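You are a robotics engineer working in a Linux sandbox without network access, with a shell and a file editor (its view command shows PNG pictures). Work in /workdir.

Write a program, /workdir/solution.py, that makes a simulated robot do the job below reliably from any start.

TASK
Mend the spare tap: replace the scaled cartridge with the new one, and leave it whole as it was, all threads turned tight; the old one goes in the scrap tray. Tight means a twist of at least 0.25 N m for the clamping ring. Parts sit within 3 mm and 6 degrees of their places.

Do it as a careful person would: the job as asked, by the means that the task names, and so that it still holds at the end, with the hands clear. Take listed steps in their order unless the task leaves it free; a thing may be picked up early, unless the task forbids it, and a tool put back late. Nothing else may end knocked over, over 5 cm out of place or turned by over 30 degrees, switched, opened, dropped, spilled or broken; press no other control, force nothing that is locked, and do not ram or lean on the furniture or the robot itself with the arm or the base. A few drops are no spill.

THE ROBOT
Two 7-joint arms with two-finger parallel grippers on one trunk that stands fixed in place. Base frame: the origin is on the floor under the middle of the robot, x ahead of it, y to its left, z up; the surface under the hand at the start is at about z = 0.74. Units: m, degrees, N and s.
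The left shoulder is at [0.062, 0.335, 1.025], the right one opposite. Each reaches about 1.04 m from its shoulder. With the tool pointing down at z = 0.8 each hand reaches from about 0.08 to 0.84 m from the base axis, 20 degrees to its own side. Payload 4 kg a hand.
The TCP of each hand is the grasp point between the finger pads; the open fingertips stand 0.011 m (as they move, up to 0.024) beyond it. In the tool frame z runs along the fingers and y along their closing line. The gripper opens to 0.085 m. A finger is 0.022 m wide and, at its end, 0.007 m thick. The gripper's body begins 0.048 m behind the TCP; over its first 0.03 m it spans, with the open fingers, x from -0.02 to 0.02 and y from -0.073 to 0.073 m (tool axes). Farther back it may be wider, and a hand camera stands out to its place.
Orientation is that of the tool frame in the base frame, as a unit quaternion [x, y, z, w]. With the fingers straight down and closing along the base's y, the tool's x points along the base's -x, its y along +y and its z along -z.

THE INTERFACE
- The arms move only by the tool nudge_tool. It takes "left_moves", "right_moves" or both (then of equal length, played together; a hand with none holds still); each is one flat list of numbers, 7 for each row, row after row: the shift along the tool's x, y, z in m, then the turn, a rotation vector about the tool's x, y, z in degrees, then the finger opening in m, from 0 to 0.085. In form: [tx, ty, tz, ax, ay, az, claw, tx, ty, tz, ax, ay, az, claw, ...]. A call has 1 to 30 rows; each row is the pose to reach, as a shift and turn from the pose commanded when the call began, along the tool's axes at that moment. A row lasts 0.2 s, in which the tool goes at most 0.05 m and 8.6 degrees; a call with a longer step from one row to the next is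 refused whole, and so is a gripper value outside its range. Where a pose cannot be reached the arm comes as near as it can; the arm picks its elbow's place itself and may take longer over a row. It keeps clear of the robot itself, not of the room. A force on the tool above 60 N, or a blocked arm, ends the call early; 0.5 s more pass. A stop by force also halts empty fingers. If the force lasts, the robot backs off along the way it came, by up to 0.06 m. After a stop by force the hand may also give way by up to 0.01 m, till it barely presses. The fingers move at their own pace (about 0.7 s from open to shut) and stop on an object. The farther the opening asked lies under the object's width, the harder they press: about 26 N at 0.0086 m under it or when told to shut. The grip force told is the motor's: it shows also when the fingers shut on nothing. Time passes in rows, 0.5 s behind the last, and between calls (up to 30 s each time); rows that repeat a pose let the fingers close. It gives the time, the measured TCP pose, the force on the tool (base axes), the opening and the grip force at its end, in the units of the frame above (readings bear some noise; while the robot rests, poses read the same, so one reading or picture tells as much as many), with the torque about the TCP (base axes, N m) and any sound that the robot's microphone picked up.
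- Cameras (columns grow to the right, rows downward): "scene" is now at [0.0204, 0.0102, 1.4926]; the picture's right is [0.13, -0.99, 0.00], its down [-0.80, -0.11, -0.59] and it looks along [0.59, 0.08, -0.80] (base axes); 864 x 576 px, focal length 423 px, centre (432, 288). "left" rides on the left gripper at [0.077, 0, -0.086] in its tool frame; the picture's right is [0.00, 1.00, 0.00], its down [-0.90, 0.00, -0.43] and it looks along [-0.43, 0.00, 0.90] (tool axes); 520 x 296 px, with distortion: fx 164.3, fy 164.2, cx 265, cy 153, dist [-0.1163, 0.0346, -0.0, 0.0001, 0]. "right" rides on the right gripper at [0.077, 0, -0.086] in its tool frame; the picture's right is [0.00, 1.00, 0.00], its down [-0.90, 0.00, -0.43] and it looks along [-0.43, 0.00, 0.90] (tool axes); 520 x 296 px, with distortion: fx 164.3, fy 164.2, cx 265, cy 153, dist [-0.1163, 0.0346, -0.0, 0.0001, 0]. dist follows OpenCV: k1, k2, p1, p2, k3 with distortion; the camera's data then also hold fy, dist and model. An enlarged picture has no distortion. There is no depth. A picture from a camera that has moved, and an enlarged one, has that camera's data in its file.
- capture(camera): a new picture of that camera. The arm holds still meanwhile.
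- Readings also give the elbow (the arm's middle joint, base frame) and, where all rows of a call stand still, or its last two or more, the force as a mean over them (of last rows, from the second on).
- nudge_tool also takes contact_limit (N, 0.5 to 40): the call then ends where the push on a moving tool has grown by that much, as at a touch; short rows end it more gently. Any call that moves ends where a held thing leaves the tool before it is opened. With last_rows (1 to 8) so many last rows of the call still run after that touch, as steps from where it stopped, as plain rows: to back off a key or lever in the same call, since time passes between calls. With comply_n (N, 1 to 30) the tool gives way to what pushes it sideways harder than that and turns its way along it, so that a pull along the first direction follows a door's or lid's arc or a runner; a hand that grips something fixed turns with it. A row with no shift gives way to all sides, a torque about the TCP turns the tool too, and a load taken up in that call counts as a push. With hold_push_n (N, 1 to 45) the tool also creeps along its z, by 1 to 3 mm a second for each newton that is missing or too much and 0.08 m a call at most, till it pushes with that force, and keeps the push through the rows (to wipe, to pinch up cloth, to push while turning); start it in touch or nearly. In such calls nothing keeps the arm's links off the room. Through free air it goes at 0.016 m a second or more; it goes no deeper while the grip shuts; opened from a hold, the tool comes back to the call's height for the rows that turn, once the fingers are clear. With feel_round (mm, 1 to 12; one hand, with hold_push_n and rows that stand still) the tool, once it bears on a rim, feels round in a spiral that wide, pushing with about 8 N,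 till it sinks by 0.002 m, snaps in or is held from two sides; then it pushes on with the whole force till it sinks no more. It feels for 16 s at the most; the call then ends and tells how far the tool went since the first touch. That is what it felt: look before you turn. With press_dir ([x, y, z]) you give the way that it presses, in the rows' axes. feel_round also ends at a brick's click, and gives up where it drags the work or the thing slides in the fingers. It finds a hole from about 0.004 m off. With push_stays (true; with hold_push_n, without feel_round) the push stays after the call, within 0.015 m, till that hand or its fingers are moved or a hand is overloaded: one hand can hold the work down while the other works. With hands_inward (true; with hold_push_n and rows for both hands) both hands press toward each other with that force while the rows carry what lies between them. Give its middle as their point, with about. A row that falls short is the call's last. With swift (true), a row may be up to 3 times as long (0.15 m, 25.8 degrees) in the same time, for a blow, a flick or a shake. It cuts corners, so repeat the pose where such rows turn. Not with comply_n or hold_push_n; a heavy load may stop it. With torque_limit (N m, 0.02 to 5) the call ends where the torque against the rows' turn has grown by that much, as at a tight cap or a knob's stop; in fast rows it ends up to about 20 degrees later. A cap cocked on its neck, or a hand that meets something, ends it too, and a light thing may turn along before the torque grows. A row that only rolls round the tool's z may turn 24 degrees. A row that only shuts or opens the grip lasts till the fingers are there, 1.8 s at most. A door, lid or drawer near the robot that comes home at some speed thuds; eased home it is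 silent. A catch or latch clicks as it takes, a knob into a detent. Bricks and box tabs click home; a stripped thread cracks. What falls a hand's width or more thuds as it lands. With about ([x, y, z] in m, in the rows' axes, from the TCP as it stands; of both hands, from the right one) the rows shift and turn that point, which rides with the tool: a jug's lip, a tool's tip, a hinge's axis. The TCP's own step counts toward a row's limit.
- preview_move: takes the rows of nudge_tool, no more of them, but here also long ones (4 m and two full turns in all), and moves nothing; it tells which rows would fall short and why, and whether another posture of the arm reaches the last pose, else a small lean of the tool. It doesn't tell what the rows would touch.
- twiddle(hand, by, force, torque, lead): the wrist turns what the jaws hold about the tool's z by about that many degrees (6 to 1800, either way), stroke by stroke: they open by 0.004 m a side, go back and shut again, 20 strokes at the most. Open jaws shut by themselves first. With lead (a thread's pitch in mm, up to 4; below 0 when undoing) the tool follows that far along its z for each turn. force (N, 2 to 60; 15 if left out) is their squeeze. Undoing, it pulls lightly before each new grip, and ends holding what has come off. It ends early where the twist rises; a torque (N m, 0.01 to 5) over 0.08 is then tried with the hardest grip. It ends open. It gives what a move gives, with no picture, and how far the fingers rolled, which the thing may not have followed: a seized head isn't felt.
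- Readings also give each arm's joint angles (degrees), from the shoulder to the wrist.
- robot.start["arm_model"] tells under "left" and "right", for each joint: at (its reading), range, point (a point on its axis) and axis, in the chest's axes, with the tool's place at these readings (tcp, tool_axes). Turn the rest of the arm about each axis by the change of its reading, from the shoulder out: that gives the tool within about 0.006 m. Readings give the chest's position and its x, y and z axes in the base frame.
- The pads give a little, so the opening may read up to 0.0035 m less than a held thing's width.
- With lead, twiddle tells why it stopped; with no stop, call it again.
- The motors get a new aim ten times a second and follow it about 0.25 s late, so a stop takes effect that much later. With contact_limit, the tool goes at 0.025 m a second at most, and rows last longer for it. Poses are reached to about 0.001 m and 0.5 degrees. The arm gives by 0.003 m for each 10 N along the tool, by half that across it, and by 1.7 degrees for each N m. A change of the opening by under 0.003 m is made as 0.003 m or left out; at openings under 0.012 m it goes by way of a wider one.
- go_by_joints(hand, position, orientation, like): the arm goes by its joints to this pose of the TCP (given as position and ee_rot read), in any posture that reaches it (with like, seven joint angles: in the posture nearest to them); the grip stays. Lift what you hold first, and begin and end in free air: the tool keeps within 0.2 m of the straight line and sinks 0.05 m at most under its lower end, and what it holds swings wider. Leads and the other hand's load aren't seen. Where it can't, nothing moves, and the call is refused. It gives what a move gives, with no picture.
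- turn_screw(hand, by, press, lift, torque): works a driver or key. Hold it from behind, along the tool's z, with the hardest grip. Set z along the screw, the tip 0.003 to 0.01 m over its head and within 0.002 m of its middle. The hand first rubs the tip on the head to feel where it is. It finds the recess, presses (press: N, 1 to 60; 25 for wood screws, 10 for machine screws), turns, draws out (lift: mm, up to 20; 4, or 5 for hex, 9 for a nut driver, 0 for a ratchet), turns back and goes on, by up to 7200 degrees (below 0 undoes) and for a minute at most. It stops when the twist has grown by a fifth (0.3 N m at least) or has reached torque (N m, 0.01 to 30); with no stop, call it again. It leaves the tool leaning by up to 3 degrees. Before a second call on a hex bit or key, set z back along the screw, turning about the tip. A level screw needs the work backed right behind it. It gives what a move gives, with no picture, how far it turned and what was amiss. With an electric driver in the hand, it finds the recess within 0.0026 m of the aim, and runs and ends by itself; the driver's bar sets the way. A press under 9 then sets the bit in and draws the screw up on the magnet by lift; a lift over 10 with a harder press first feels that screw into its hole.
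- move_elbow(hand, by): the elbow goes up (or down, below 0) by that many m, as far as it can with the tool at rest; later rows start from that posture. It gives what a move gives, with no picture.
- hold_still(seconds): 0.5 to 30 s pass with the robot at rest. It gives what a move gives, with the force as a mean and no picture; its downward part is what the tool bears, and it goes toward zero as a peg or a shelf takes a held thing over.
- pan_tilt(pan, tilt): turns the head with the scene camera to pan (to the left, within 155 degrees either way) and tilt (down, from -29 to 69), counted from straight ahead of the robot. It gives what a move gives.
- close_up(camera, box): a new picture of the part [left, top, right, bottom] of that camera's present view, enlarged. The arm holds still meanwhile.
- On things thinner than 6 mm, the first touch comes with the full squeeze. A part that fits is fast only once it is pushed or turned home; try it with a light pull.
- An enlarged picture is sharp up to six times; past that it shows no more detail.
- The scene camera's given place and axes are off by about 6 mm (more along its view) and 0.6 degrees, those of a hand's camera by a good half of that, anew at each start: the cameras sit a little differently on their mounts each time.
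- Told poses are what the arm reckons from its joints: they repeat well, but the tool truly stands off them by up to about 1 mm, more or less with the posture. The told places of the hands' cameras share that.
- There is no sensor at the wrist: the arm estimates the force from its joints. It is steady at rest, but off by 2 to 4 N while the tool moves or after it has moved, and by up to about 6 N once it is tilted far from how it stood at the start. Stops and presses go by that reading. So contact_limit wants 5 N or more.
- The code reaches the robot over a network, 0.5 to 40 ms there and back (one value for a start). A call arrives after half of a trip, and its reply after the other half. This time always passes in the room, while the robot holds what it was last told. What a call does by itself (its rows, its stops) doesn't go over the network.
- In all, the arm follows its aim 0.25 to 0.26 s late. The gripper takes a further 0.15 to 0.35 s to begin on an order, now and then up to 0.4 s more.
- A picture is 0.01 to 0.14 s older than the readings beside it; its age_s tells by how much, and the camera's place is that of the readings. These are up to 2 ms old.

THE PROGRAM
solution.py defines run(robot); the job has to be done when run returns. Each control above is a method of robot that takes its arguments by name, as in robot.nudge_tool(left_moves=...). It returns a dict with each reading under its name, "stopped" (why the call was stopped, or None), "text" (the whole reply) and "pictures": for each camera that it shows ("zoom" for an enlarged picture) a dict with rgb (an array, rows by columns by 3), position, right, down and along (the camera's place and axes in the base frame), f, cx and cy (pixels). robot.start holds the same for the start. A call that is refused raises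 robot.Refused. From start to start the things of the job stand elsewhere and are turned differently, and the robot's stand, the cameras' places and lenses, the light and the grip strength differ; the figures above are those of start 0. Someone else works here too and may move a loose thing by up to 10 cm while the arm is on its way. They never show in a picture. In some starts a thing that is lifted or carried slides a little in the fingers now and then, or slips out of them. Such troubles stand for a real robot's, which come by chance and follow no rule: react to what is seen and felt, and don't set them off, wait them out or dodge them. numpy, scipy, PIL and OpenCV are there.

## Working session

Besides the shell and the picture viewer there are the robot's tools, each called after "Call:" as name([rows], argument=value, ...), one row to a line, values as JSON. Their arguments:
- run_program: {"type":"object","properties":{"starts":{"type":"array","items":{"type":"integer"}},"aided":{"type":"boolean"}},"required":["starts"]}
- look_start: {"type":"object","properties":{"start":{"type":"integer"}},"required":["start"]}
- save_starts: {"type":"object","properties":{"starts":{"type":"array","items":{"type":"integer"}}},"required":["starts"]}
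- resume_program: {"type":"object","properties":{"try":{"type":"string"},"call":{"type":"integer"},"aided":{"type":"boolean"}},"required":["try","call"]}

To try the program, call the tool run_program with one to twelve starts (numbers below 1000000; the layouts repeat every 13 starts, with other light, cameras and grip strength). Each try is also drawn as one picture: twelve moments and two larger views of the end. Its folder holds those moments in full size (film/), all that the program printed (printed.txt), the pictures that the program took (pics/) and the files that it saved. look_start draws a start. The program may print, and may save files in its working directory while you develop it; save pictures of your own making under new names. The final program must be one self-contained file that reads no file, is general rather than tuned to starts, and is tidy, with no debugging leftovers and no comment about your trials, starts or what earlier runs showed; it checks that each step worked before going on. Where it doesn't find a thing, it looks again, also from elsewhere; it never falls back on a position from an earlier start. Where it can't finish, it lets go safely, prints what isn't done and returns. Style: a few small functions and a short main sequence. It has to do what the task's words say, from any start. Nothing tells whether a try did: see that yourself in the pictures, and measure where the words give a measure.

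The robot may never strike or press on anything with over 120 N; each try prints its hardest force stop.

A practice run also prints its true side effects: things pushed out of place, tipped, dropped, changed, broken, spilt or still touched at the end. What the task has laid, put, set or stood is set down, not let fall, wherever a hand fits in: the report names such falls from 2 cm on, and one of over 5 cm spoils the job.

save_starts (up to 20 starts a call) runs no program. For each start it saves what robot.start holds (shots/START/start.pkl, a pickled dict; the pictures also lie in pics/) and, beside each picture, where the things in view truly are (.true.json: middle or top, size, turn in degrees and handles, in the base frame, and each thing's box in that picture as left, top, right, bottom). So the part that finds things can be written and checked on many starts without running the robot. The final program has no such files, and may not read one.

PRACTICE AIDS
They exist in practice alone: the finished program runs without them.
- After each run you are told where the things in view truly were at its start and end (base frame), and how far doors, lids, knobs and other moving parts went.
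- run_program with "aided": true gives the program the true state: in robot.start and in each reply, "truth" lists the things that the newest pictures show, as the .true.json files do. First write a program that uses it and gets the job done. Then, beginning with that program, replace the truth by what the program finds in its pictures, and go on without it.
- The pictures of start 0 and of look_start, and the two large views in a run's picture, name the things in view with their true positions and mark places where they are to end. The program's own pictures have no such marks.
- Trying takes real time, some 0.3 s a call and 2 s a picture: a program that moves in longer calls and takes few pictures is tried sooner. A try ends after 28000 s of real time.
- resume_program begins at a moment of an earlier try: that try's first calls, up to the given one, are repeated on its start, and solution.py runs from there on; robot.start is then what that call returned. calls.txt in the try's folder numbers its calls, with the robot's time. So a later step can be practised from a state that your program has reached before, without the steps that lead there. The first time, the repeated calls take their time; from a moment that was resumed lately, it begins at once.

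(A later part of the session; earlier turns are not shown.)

View /tmp/m2.png

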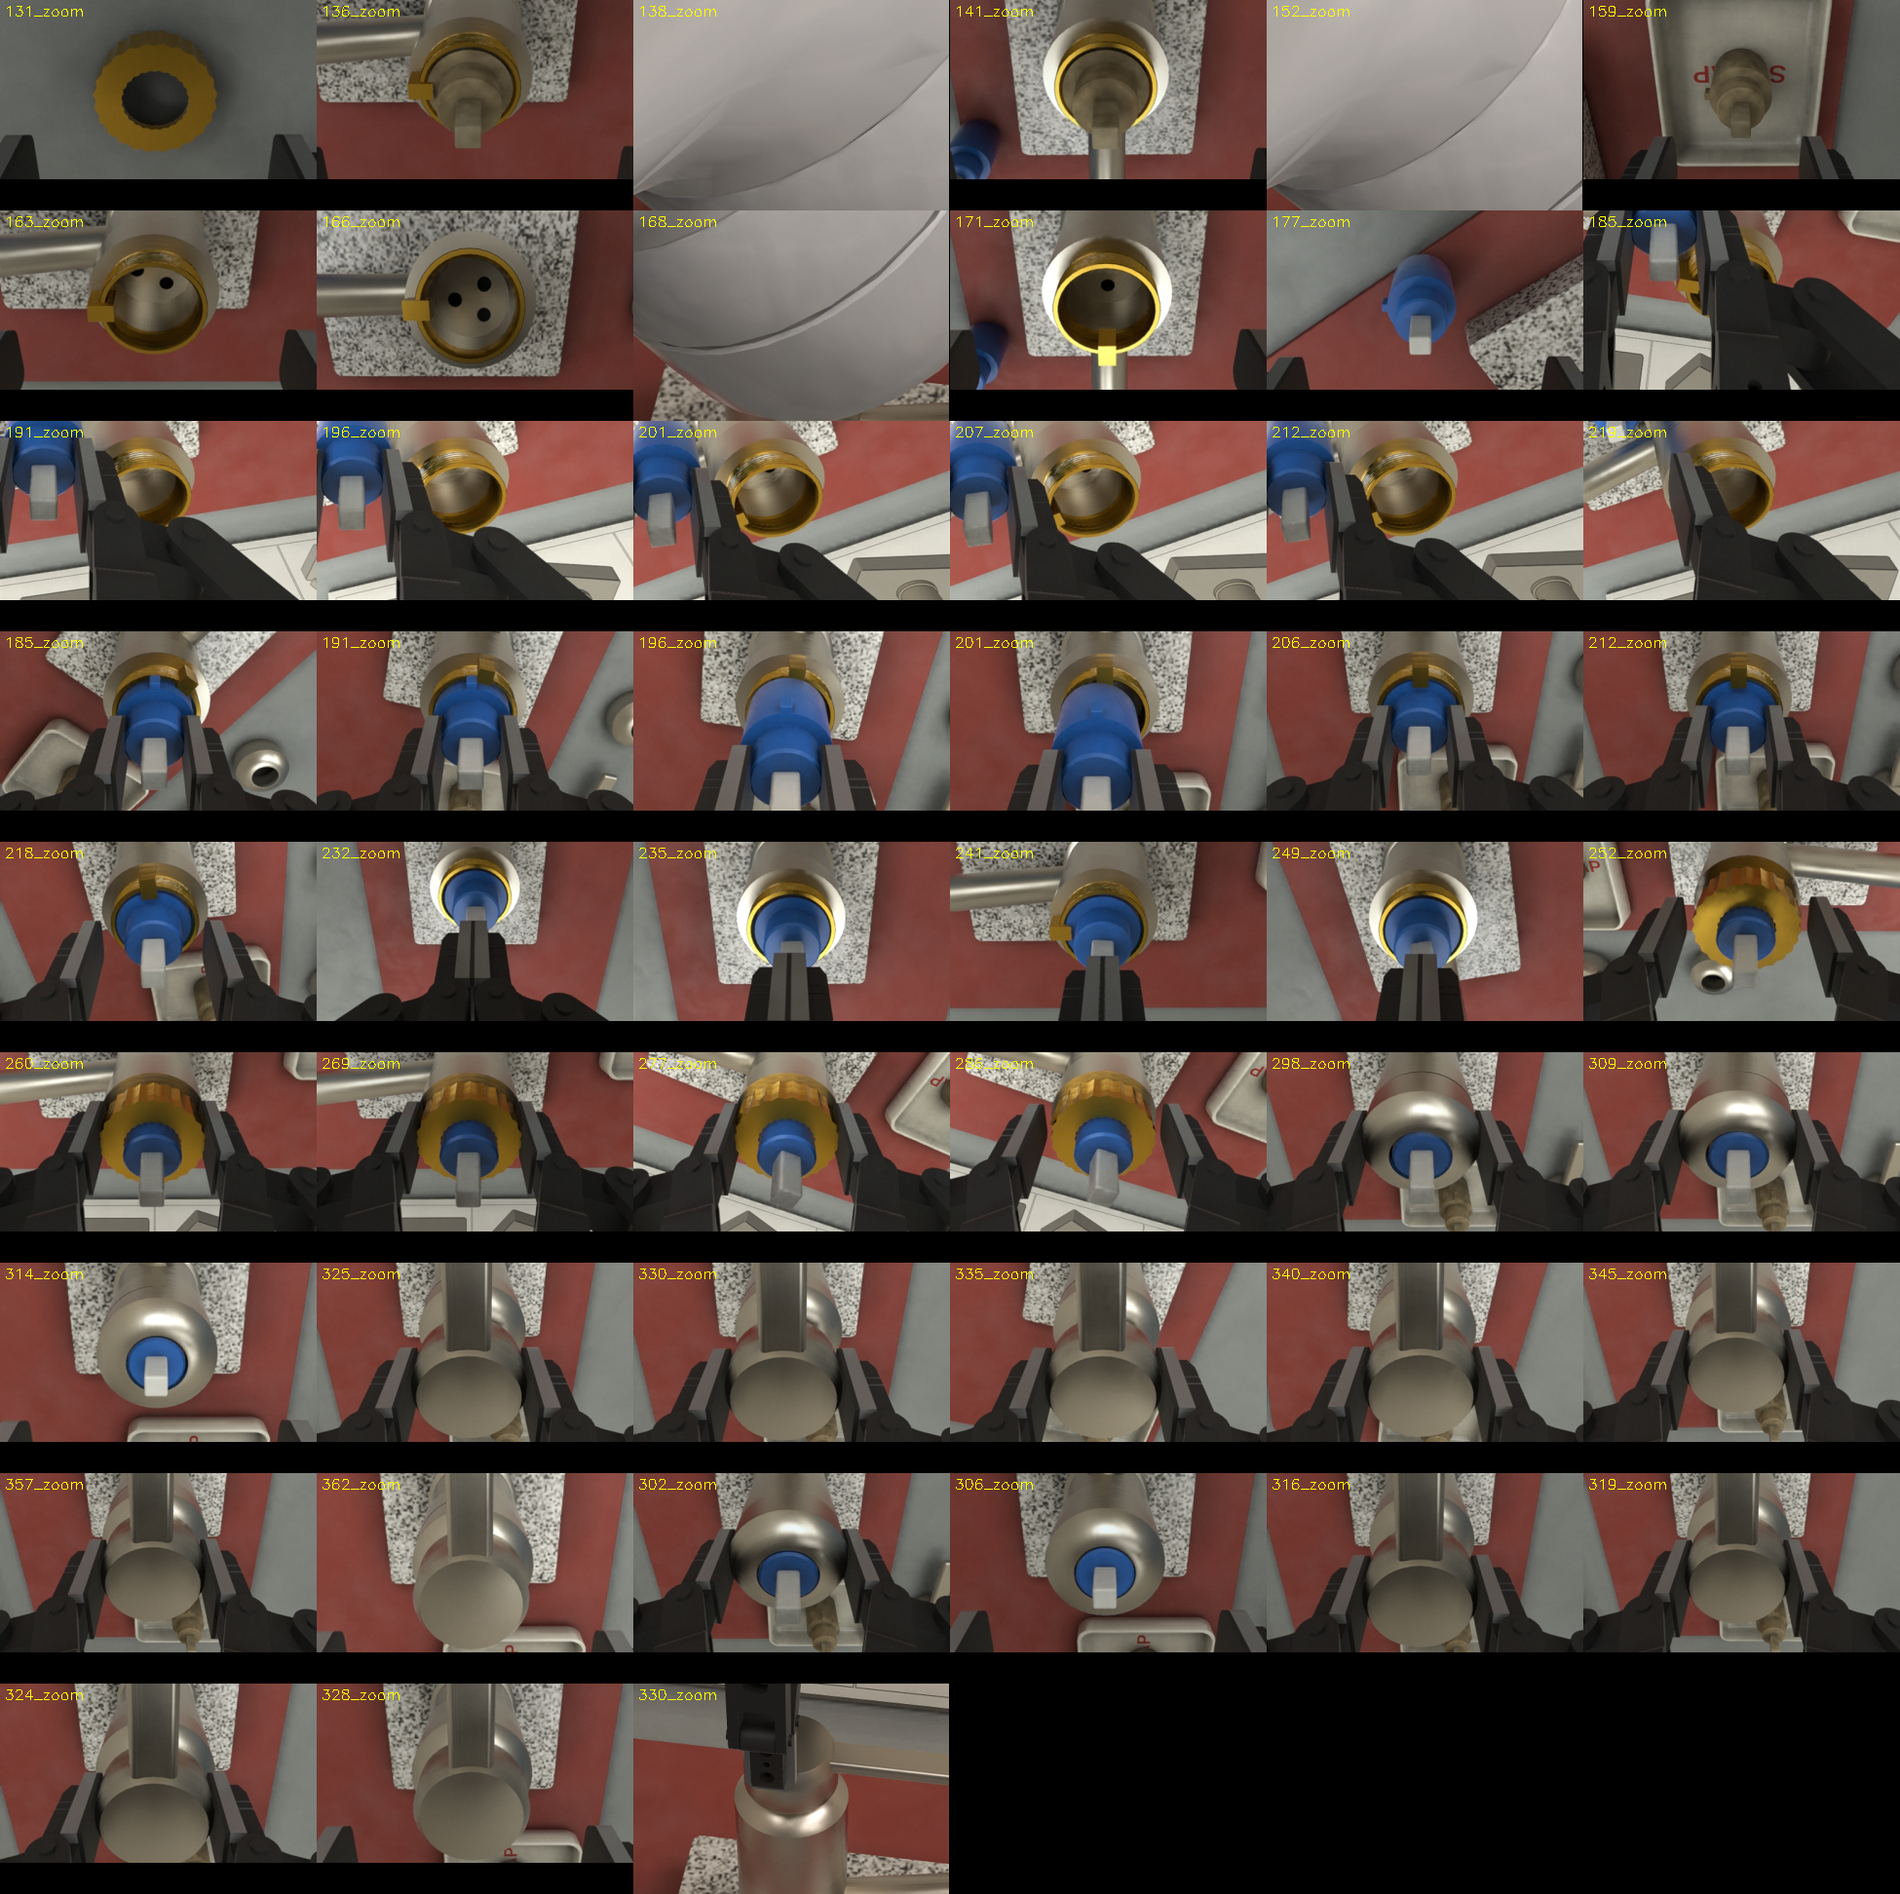

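```bash
cd /workdir && cut -c1-210 runs/016_start10/printed.txt | grep -v truth | head -50; cut -c1-200 runs/011_start10/printed.txt | grep -v truth | head -40
```

```text
[push 18] t=401.7 p=[0.5903 0.1121 0.8887] yaw=90.0 l=[-0.3 -0.2] F=[-1.6  3.1 17.6] T=[-0.19  0.35  0.27] w=0.0528 g=42.6 q7=84.6 
[push 22] t=403.4 p=[0.5898 0.1125 0.8877] yaw=90.0 l=[-0.3 -0.2] F=[-4.8  3.6 22.6] T=[-0.07  0.5   0.24] w=0.0528 g=42.8 q7=84.6 ['heard: snap']
[grip 0.075] t=405.2 p=[0.5906 0.1125 0.8873] yaw=90.0 l=[-0.3  0. ] F=[ 1.2  1.3 -0.1] T=[-0.22  0.26  0.17] w=0.0752 g=0.0 q7=84.4 
[go] t=406.9 p=[0.5898 0.1118 0.9457] yaw=90.0 l=[-0.3  0. ] F=[ 0.4  0.6 -2. ] T=[-0.12  0.18  0.11] w=0.0752 g=0.1 q7=82.2 
[go] t=409.6 p=[0.4209 0.3004 0.9478] yaw=89.8 l=[0.2 0.1] F=[ 0.8  0.2 -1.1] T=[-0.07  0.21  0.11] w=0.0752 g=0.1 q7=98.3 
[go] t=410.9 p=[0.4207 0.3021 0.7877] yaw=89.8 l=[0.3 0.3] F=[ 0.   0.8 -0.1] T=[-0.25  0.11  0.19] w=0.0752 g=0.1 q7=114.0 
[go] t=411.6 p=[0.4205 0.302  0.7542] yaw=89.8 l=[0.1 0.2] F=[-1.1  1.3  6.5] T=[-0.28  0.12  0.26] w=0.0756 g=2.3 q7=118.9 
[grip 0.0] t=413.8 p=[0.4219 0.302  0.7617] yaw=90.2 l=[0. 0.] F=[-2.5  4.3 24.4] T=[-0.45  0.19  0.13] w=0.0441 g=42.9 q7=118.0 
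[go] t=415.3 p=[0.4208 0.301  0.9377] yaw=90.2 l=[0.2 0.5] F=[ 0.5  0.6 -2.5] T=[-0.11  0.23  0.2 ] w=0.0441 g=42.1 q7=99.6 
[go] t=417.2 p=[0.5905 0.1111 0.9361] yaw=90.0 l=[0.3 0.5] F=[-1.4  0.8 -1.4] T=[-0.04 -0.07  0.21] w=0.0441 g=41.8 q7=82.9 
[go] t=418.1 p=[0.5914 0.1125 0.9295] yaw=90.0 l=[0.1 0.6] F=[-3.9 -0.4  3.3] T=[0.05 0.28 0.25] w=0.0441 g=42.0 q7=83.3 
[rel] t=419.3 p=[0.5908 0.1126 0.9285] yaw=89.8 l=[0.1 0.7] F=[-2.4 -0.3  1.8] T=[0.04 0.26 0.19] w=0.0441 g=42.2 q7=83.3 ['stopped in row 3 (left hand): the force on the tool changed by as much as was asked; t
[go] t=422.2 p=[0.5903 0.1131 0.9152] yaw=89.8 l=[-0.  -0.2] F=[ 0.9 -1.3  1.7] T=[0.08 0.27 0.27] w=0.0441 g=41.5 q7=83.6 ['the left tool went since the first touch: [-0.0007, 0.0006, -0.0131]', 'stopped in ro
time: 422.2
left_position: [0.5903, 0.1131, 0.9152]
left_ee_rot: [-0.706, 0.708, -0.001, 0.001]
left_wrist_force: [0.9, -1.3, 1.7]
left_mean force: [-2.09, -0.53, 5.05]
left_wrist_torque: [0.08, 0.27, 0.27]
left_width: 0.0441
left_gripper_force: 41.5
left_joint angles: [38.3, 43.8, 32.1, 70.7, -22.7, 71.4, 83.6]
left_elbow: [0.294, 0.153, 1.3259]
right_position: [0.3996, -0.2996, 1.1006]
right_ee_rot: [0.001, 1.0, 0.0, 0.001]
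right_wrist_force: [-0.8, -0.5, -0.9]
right_mean force: [-0.67, -0.75, -1.52]
right_wrist_torque: [0.12, -0.21, 0.07]
right_width: 0.0851
right_gripper_force: 0.1
right_joint angles: [15.2, 3.6, 11.1, 92.8, -0.7, 83.7, 175.9]
right_elbow: [0.088, -0.3279, 1.4449]
left joints allow a turn about the tool's z of: [140.0, -280.0]
the left tool went since the first touch: [-0.0007, 0.0006, -0.0131]
chest position: [-0.0001, -0.0001, 1.0249]
chest axes: [[1.0, 0.0, 0.0], [0.0, 1.0, 0.0], [0.0, 0.0, 1.0]]
head pan, tilt: [8.9, 51.2]
stopped in row 3 (left hand): it sank and bears again, or is held from two sides; the commanded pose is now the measured one
[push 18] t=423.9 p=[0.5904 0.113  0.9149] yaw=89.9 l=[-0.2 -0.5] F=[-3.1  0.3 16.7] T=[0.1  0.35 0.26] w=0.0441 g=42.1 q7=83.7 
[push 22] t=425.6 p=[0.5899 0.113  0.9142] yaw=89.9 l=[-0.1 -0.1] F=[-6.   1.1 21.8] T=[0.17 0.62 0.26] w=0.0441 g=41.8 q7=83.6 ['heard: snap']
[grip 0.075] t=427.6 p=[0.5898 0.113  0.9143] yaw=89.9 l=[-0.1 -0.1] F=[ 1.3 -0.9  1.4] T=[0.06 0.26 0.21] w=0.0752 g=0.1 q7=83.5 
[go] t=428.7 p=[0.5906 0.113  0.947 ] yaw=89.9 l=[-0.1 -0.1] F=[-0.6 -0.7 -1.4] T=[-0.07  0.    0.21] w=0.0752 g=0.1 q7=82.3 
[go] t=232.2 p=[0.5928 0.1108 0.96  ] yaw=269.8 l=[ 0.3 -0.2] F=[1.5 1.3 0. ] T=[-0.33  0.25  0.26] w=0.0851 g=0.0 q7=-84.4 
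[go] t=236.3 p=[0.5933 0.1104 0.9608] yaw=55.2 l=[ 0.2 -0.2] F=[-0.3  1.  -0.9] T=[-0.13  0.09  0.21] w=0.0851 g=0.1 q7=72.9 
[go] t=238.4 p=[0.4933 0.003  0.9593] yaw=55.2 l=[ 0.3 -0.1] F=[0.3 0.8 0.6] T=[-0.15  0.04  0.1 ] w=0.0851 g=0.0 q7=55.5 
[go] t=240.3 p=[0.4926 0.0033 0.8498] yaw=55.2 l=[ 0.2 -0.2] F=[ 0.1 -0.9  0.3] T=[0.09 0.12 0.1 ] w=0.0452 g=0.0 q7=49.9 
[go] t=241.1 p=[0.4933 0.0026 0.8125] yaw=55.2 l=[ 0.3 -0.1] F=[ 1.2 -0.8 -0.6] T=[0.1  0.19 0.24] w=0.0452 g=0.0 q7=47.9 
[grip 0.0] t=242.9 p=[0.4934 0.0027 0.8125] yaw=55.2 l=[ 0.2 -0.2] F=[ 1.3 -0.7 -0.3] T=[0.08 0.2  0.25] w=0.0247 g=42.6 q7=47.9 
[go] t=245.0 p=[0.4931 0.0031 0.9584] yaw=55.2 l=[ 0.4 -0.2] F=[-1.5  0.1 -1.6] T=[ 0.03 -0.15  0.23] w=0.0247 g=42.7 q7=55.3 
--- 0 0 40
[go] t=248.2 p=[0.5933 0.1106 0.9461] yaw=129.9 l=[0.3 0. ] F=[-1.1  1.3 -1.9] T=[-0.28 -0.08  0.2 ] w=0.0247 g=43.7 q7=3.8 
[rel] t=251.5 p=[0.5926 0.1108 0.9123] yaw=129.9 l=[0.2 0.2] F=[-0.5 -0.1  1.7] T=[-0.05  0.17  0.22] w=0.0247 g=42.9 q7=2.7 ['stopped in row 14 (left hand): the force on the tool changed by as much a
[go] t=252.3 p=[0.5937 0.111  0.9502] yaw=129.9 l=[ 0.3 -0.2] F=[ 1.1 -0.6 -1.1] T=[0.13 0.22 0.18] w=0.0247 g=42.8 q7=4.4 
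--- 0 0 15
[go] t=253.6 p=[0.594  0.1101 0.9462] yaw=105.5 l=[ 0.2 -0.5] F=[-1.  -0.8 -0.5] T=[ 0.08 -0.04  0.15] w=0.0247 g=42.7 q7=26.0 
[rel] t=256.9 p=[0.5929 0.1108 0.9124] yaw=105.1 l=[ 0.1 -0.1] F=[-3.7  1.8  1.7] T=[0.25 0.19 0.22] w=0.0247 g=43.1 q7=25.4 ['stopped in row 14 (left hand): the force on the tool changed by as much a
[go] t=257.7 p=[0.5936 0.1091 0.9496] yaw=105.1 l=[-0.1 -0.3] F=[ 1.5 -1.2 -2.3] T=[0.13 0.28 0.25] w=0.0247 g=42.9 q7=27.1 
--- 0 0 8
[go] t=258.4 p=[0.5937 0.1088 0.9457] yaw=98.2 l=[-0.1 -0.3] F=[ 1.1 -1.7 -0.5] T=[0.23 0.28 0.31] w=0.0247 g=42.4 q7=33.3 
[rel] t=259.9 p=[0.5939 0.1086 0.9402] yaw=98.3 l=[-0.1 -0.3] F=[ 1.6 -0.9  0.9] T=[0.18 0.27 0.27] w=0.0247 g=42.9 q7=33.1 ['stopped in row 5 (left hand): the force on the tool changed by as much as 
[go] t=260.6 p=[0.5933 0.1084 0.9504] yaw=98.3 l=[-0.1 -0.3] F=[ 0.9 -0.8 -2. ] T=[0.13 0.22 0.21] w=0.0247 g=42.3 q7=33.5 
--- 0.003 0 0
[go] t=261.6 p=[0.5964 0.1104 0.946 ] yaw=89.9 l=[ 0.2 -0. ] F=[ 0.1 -0.3  0.4] T=[0.   0.14 0.12] w=0.0247 g=43.1 q7=41.8 
[rel] t=263.1 p=[0.5962 0.1106 0.9405] yaw=90.0 l=[0.2 0.1] F=[-0.3  0.6  2.2] T=[-0.11  0.01  0.17] w=0.0247 g=42.5 q7=41.6 ['stopped in row 5 (left hand): the force on the tool changed by as much as
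[go] t=263.9 p=[0.5957 0.1103 0.9493] yaw=89.9 l=[0.2 0.1] F=[ 0.8 -0.1 -1.1] T=[-0.17  0.19  0.12] w=0.0247 g=42.9 q7=42.0 
--- 0.0015 0 0
[go] t=264.6 p=[0.5944 0.1102 0.9453] yaw=89.8 l=[-0.3  0.2] F=[1.2 0.2 1.4] T=[-0.04  0.23  0.27] w=0.0247 g=42.6 q7=41.7 
[rel] t=268.5 p=[0.5934 0.1108 0.9045] yaw=89.8 l=[-0.2  0.1] F=[-1.2  2.9  0.8] T=[-0.01  0.17  0.22] w=0.0247 g=42.8 q7=40.1 ['stopped in row 16 (left hand): the force on the tool changed by as much
[go] t=269.4 p=[0.5941 0.1095 0.9504] yaw=89.8 l=[-0.3  0. ] F=[-0.4  0.  -3.5] T=[-0.06 -0.03  0.27] w=0.0247 g=43.3 q7=42.4 
--- 0 0 0
[go] t=270.1 p=[0.5943 0.1085 0.9452] yaw=89.8 l=[0.2 0.1] F=[-0.3  0.3 -1.9] T=[-0.09  0.01  0.26] w=0.0247 g=42.6 q7=42.1 
[rel] t=273.9 p=[0.5933 0.1106 0.9046] yaw=90.0 l=[0.6 0.2] F=[-1.5  2.3  1.6] T=[0.01 0.12 0.31] w=0.0247 g=43.3 q7=40.5 ['stopped in row 16 (left hand): the force on the tool changed by as much as w
[rel] t=275.2 p=[0.5933 0.1107 0.9045] yaw=90.2 l=[0.2 0.2] F=[-3.1  4.4  6.4] T=[0.09 0.17 0.32] w=0.0247 g=42.5 q7=40.5 
[rel] t=276.6 p=[0.5933 0.1107 0.9046] yaw=92.6 l=[0.4 0.4] F=[0.2 0.9 0.2] T=[0.01 0.18 0.28] w=0.0247 g=43.0 q7=38.4 ['stopped in row 4 (left hand): the torque grew by the amount asked; the commande
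[rel] t=279.6 p=[0.5943 0.1109 0.9047] yaw=82.1 l=[0.5 0.1] F=[-0.1  0.2  1.4] T=[0.02 0.   0.32] w=0.0247 g=42.6 q7=48.1 ['stopped in row 13 (left hand): the torque grew by the amount asked; the comm
[grip 0.045] t=280.7 p=[0.5943 0.1109 0.9047] yaw=82.1 l=[0.5 0.1] F=[-0.7 -0.4  1.4] T=[0.01 0.01 0.24] w=0.0456 g=0.1 q7=48.1 
```

```bash
cd /workdir && python3 - <<'E'
import pickle,json,numpy as np
s=pickle.load(open('shots/3/start.pkl','rb'))
print(s.keys())
am=s['arm_model']
print(json.dumps(am,default=lambda o:np.round(o,3).tolist())[:2600])
print({k:(v if k!='rgb' else v.shape) for k,v in s['pictures']['left'].items()})
for i in range(13):
    s=pickle.load(open(f'shots/{i}/start.pkl','rb'))
    p=s['pictures']['left'];q=s['pictures']['right']
    print(i,s['left_position'],s['right_position'],s['left_ee_rot'],s['chest position'],p['f'],p['cx'],q['f'],p['rgb'].shape,s['pictures']['scene']['position'])
E
cat shots/3/pics/000_scene.true.json | head -c 2500
```

```text
dict_keys(['stopped', 'text', 'time', 'left_position', 'left_ee_rot', 'left_wrist_force', 'left_wrist_torque', 'left_width', 'left_gripper_force', 'left_joint angles', 'left_elbow', 'right_position', 'right_ee_rot', 'right_wrist_force', 'right_wrist_torque', 'right_width', 'right_gripper_force', 'right_joint angles', 'right_elbow', 'chest position', 'chest axes', 'head pan, tilt', 'pictures', 'arm_model'])
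{"left": {"at": [36.87, 9.04, -0.13, 78.21, 0.04, 92.73, 142.93], "range": [[-175.0, 175.0], [-126.0, 126.0], [-175.0, 175.0], [2.0, 145.0], [-175.0, 175.0], [-117.0, 117.0], [-175.0, 175.0]], "point": [[0.06, 0.33, -0.1284], [0.0632, 0.3343, 0.0], [0.0935, 0.3196, 0.2078], [0.1161, 0.2946, 0.4155], [0.2785, 0.1643, 0.4255], [0.3629, 0.1004, 0.4306], [0.3629, 0.1003, 0.2631]], "axis": [[0.0, 0.0, -1.0], [0.6, 0.8, 0.0], [0.1257, -0.0943, 0.9876], [0.6018, 0.7986, -0.0004], [0.7977, -0.6011, 0.0479], [0.6018, 0.7987, 0.0003], [0.0004, 0.0, -1.0]], "slides": [false, false, false, false, false, false, false], "tcp": [0.363, 0.1003, 0.1211], "tool_axes": [[-1.0, -0.0012, -0.0004], [-0.0012, 1.0, 0.0], [0.0004, 0.0, -1.0]]}, "right": {"at": [-20.99, 17.61, -58.12, 83.35, 14.85, 87.23, 143.45], "range": [[-175.0, 175.0], [-126.0, 126.0], [-175.0, 175.0], [2.0, 145.0], [-175.0, 175.0], [-117.0, 117.0], [-175.0, 175.0]], "point": [[0.06, -0.33, -0.1284], [0.0581, -0.335, 0.0], [0.1152, -0.3638, 0.2005], [0.171, -0.3816, 0.4027], [0.3345, -0.2524, 0.3942], [0.4193, -0.1891, 0.3891], [0.4191, -0.1888, 0.2217]], "axis": [[0.0, 0.0, 1.0], [0.3582, 0.9337, 0.0], [-0.2824, 0.1084, -0.9531], [-0.5666, 0.783, 0.2569], [-0.8016, -0.5959, 0.0483], [-0.5966, 0.8026, 0.001], [0.0006, -0.0008, 1.0]], "slides": [false, false, false, false, false, false, false], "tcp": [0.419, -0.1887, 0.0796], "tool_axes": [[-1.0, -0.0013, 0.0006], [-0.0013, 1.0, 0.0008], [-0.0006, 0.0008, -1.0]]}}
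{'position': array([0.2866, 0.1004, 1.2322]), 'right': array([-0.0019,  1.    ,  0.0013]), 'down': array([0.902 , 0.0011, 0.4316]), 'along': array([ 0.4316,  0.002 , -0.902 ]), 'f': 164.3, 'cx': 265.0, 'cy': 153.0, 'fy': 164.2, 'dist': array([-1.163e-01,  3.460e-02, -0.000e+00,  1.000e-04,  0.000e+00]), 'model': 'radial', 'age_s': 0.096, 'rgb': (296, 520, 3)}
0 [0.3246, 0.1895, 1.1937] [0.3594, -0.1115, 1.1518] [0.002, 1.0, 0.0, 0.001] [-0.0001, -0.0, 1.0247] 164.3 265.0 164.3 (296, 520, 3) [0.0204 0.0102 1.4926]
1 [0.4127, 0.2028, 1.1199] [0.3688, -0.0749, 1.1721] [-0.001, 1.0, 0.001, 0.001] [0.0, -0.0002, 1.0247] 164.3 265.0 164.3 (296, 520, 3) [ 0.0204 -0.0015  1.4917]
2 [0.4445, 0.1177, 1.0737] [0.4134, -0.2021, 1.1626] [0.0, 1.0, 0.0, 0.0] [-0.0001, -0.0002, 1.0247] 164.3 265.0 164.3 (296, 520, 3) [ 2.4800e-02 -8.0000e-04  1.4975e+00]
3 [0.3628, 0.1006, 1.1457] [0.419, -0.1885, 1.1044] [-0.001, 1.0, 0.0, 0.0] [-0.0, 0.0, 1.0248] 164.3 265.0 164.3 (296, 520, 3) [ 0.0252 -0.0123  1.4993]
4 [0.3952, 0.2347, 1.187] [0.4381, -0.1379, 1.1246] [0.0, 1.0, 0.0, 0.0] [-0.0001, 0.0001, 1.0249] 164.3 265.0 164.3 (296, 520, 3) [0.0111 0.0222 1.4855]
5 [0.3998, 0.228, 1.1676] [0.4292, -0.1638, 1.0947] [-0.002, 1.0, 0.0, 0.001] [-0.0002, -0.0001, 1.0249] 164.3 265.0 164.3 (296, 520, 3) [2.5900e-02 5.0000e-04 1.4991e+00]
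6 [0.455, 0.0612, 1.134] [0.3803, -0.257, 1.1852] [0.001, 1.0, -0.001, -0.001] [-0.0, -0.0, 1.0248] 164.3 265.0 164.3 (296, 520, 3) [ 0.0221 -0.0171  1.4963]
7 [0.3577, 0.118, 1.1649] [0.4147, -0.1995, 1.1598] [-0.001, 1.0, 0.0, 0.0] [-0.0001, -0.0001, 1.0249] 164.3 265.0 164.3 (296, 520, 3) [0.0236 0.0085 1.4964]
8 [0.4111, 0.206, 1.102] [0.4184, -0.1909, 1.15] [-0.001, 1.0, 0.0, 0.0] [0.0001, -0.0, 1.0247] 164.3 265.0 164.3 (296, 520, 3) [0.0177 0.0046 1.4887]
9 [0.4032, 0.22, 1.153] [0.3445, -0.1521, 1.1867] [0.0, 1.0, 0.0, 0.0] [-0.0001, -0.0001, 1.0247] 164.3 265.0 164.3 (296, 520, 3) [ 0.0209 -0.019   1.4953]
10 [0.3832, 0.2536, 1.1889] [0.3645, -0.0947, 1.1594] [0.0, 1.0, 0.0, 0.0] [-0.0001, -0.0001, 1.0249] 164.3 265.0 164.3 (296, 520, 3) [0.0226 0.0124 1.4958]
11 [0.4064, 0.214, 1.167] [0.356, -0.1216, 1.1883] [0.002, 1.0, 0.0, 0.001] [0.0, 0.0, 1.0247] 164.3 265.0 164.3 (296, 520, 3) [0.0265 0.0097 1.501 ]
12 [0.3531, 0.131, 1.1692] [0.4009, -0.225, 1.1453] [-0.001, 1.0, 0.0, -0.001] [-0.0001, 0.0, 1.0248] 164.3 265.0 164.3 (296, 520, 3) [ 0.0181 -0.0227  1.4932]
{"time_s": 0.0, "things": [{"name": "new cartridge", "centre": [0.542, -0.283, 0.783], "size": [0.035, 0.038, 0.071], "yaw": 144.0, "tilt": 0, "foot_top_z": [0.748, 0.819], "box": [501, 308, 518, 333]}, {"name": "domed shroud", "centre": [0.643, -0.04, 0.878], "size": [0.053, 0.053, 0.027], "yaw": 0.0, "tilt": 0, "foot_top_z": [0.864, 0.891], "box": [390, 266, 414, 285]}, {"name": "mixer lever", "centre": [0.643, -0.073, 0.905], "size": [0.044, 0.11, 0.026], "yaw": 0.0, "tilt": 0, "foot_top_z": [0.892, 0.918], "box": [391, 254, 440, 275]}, {"name": "tap scrap", "top": [0.608, 0.13, 0.752], "size": [0.094, 0.114], "yaw": -90.0}, {"name": "spare tap", "centre": [0.643, -0.073, 0.812], "size": [0.124, 0.197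, 0.128], "yaw": 0.0, "tilt": 0, "foot_top_z": [0.748, 0.876], "box": [377, 276, 457, 330]}]}
```

```bash
mkdir -p /workdir/src && cd /workdir && cat runs/003_start10/pics/005_zoom.json; echo; ls runs/003_start10/pics runs/003_start10; head -c 1500 runs/003_start10/calls.txt; cat runs/003_start10/pics/*005*true* 2>/dev/null | head -c 600
```

```text
{"position": [0.5169, 0.1101, 1.0473], "right": [0.0006, 1.0, -0.001], "down": [0.9028, -0.0002, 0.4301], "along": [0.4301, -0.0013, -0.9028], "f": 384.0, "cx": 261.3, "cy": 136.2, "age_s": 0.05}
runs/003_start10:
calls.txt
film
film.png
pics
printed.txt
solution.py

runs/003_start10/pics:
000_left.json
000_left.png
000_right.json
000_right.png
000_scene.json
000_scene.png
004_left.json
004_left.png
005_zoom.json
005_zoom.png
007_left.json
007_left.png
008_zoom.json
008_zoom.png
010_left.json
010_left.png
011_zoom.json
011_zoom.png
024_scene.json
024_scene.png
025_zoom.json
025_zoom.png
026_left.json
026_left.png
027_zoom.json
027_zoom.png
1 2.0 s nudge_tool
2 5.1 s nudge_tool
3 5.1 s capture
4 5.1 s close_up
5 8.1 s nudge_tool
6 8.1 s capture
7 8.2 s close_up
8 9.8 s nudge_tool
9 9.8 s capture
10 9.8 s close_up
11 11.8 s nudge_tool
12 12.8 s hold_still
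13 13.8 s nudge_tool
14 14.7 s nudge_tool
15 15.6 s nudge_tool
16 16.5 s nudge_tool
17 17.4 s nudge_tool
18 18.3 s nudge_tool
19 19.2 s nudge_tool
20 20.1 s nudge_tool
21 20.1 s capture
22 20.2 s close_up
23 20.2 s capture
24 20.2 s close_up
```

```bash
cd /workdir && python3 - <<'E'
import cv2,numpy as np
fs=['runs/003_start10/pics/005_zoom.png','runs/003_start10/pics/008_zoom.png','runs/004_start10/pics/034_zoom.png','runs/004_start10/pics/038_zoom.png','runs/006_start10/pics/085_zoom.png','runs/009_start10/pics/177_zoom.png']
import glob,os
fs=[f if os.path.exists(f) else glob.glob('runs/*/pics/'+os.path.basename(f))[0] for f in fs]
print(fs)
ims=[cv2.resize(cv2.imread(f),None,fx=1.8,fy=1.8,interpolation=cv2.INTER_CUBIC)[:528,:930] for f in fs]
ims=[np.clip(i*1.4,0,255).astype(np.uint8) for i in ims]
cv2.imwrite('/tmp/m.png',np.vstack([np.hstack(ims[i:i+2]) for i in (0,2,4)]))
E
```

```text
['runs/003_start10/pics/005_zoom.png', 'runs/003_start10/pics/008_zoom.png', 'runs/004_start10/pics/034_zoom.png', 'runs/004_start10/pics/038_zoom.png', 'runs/007_start10/pics/085_zoom.png', 'runs/010_start10/pics/177_zoom.png']
```

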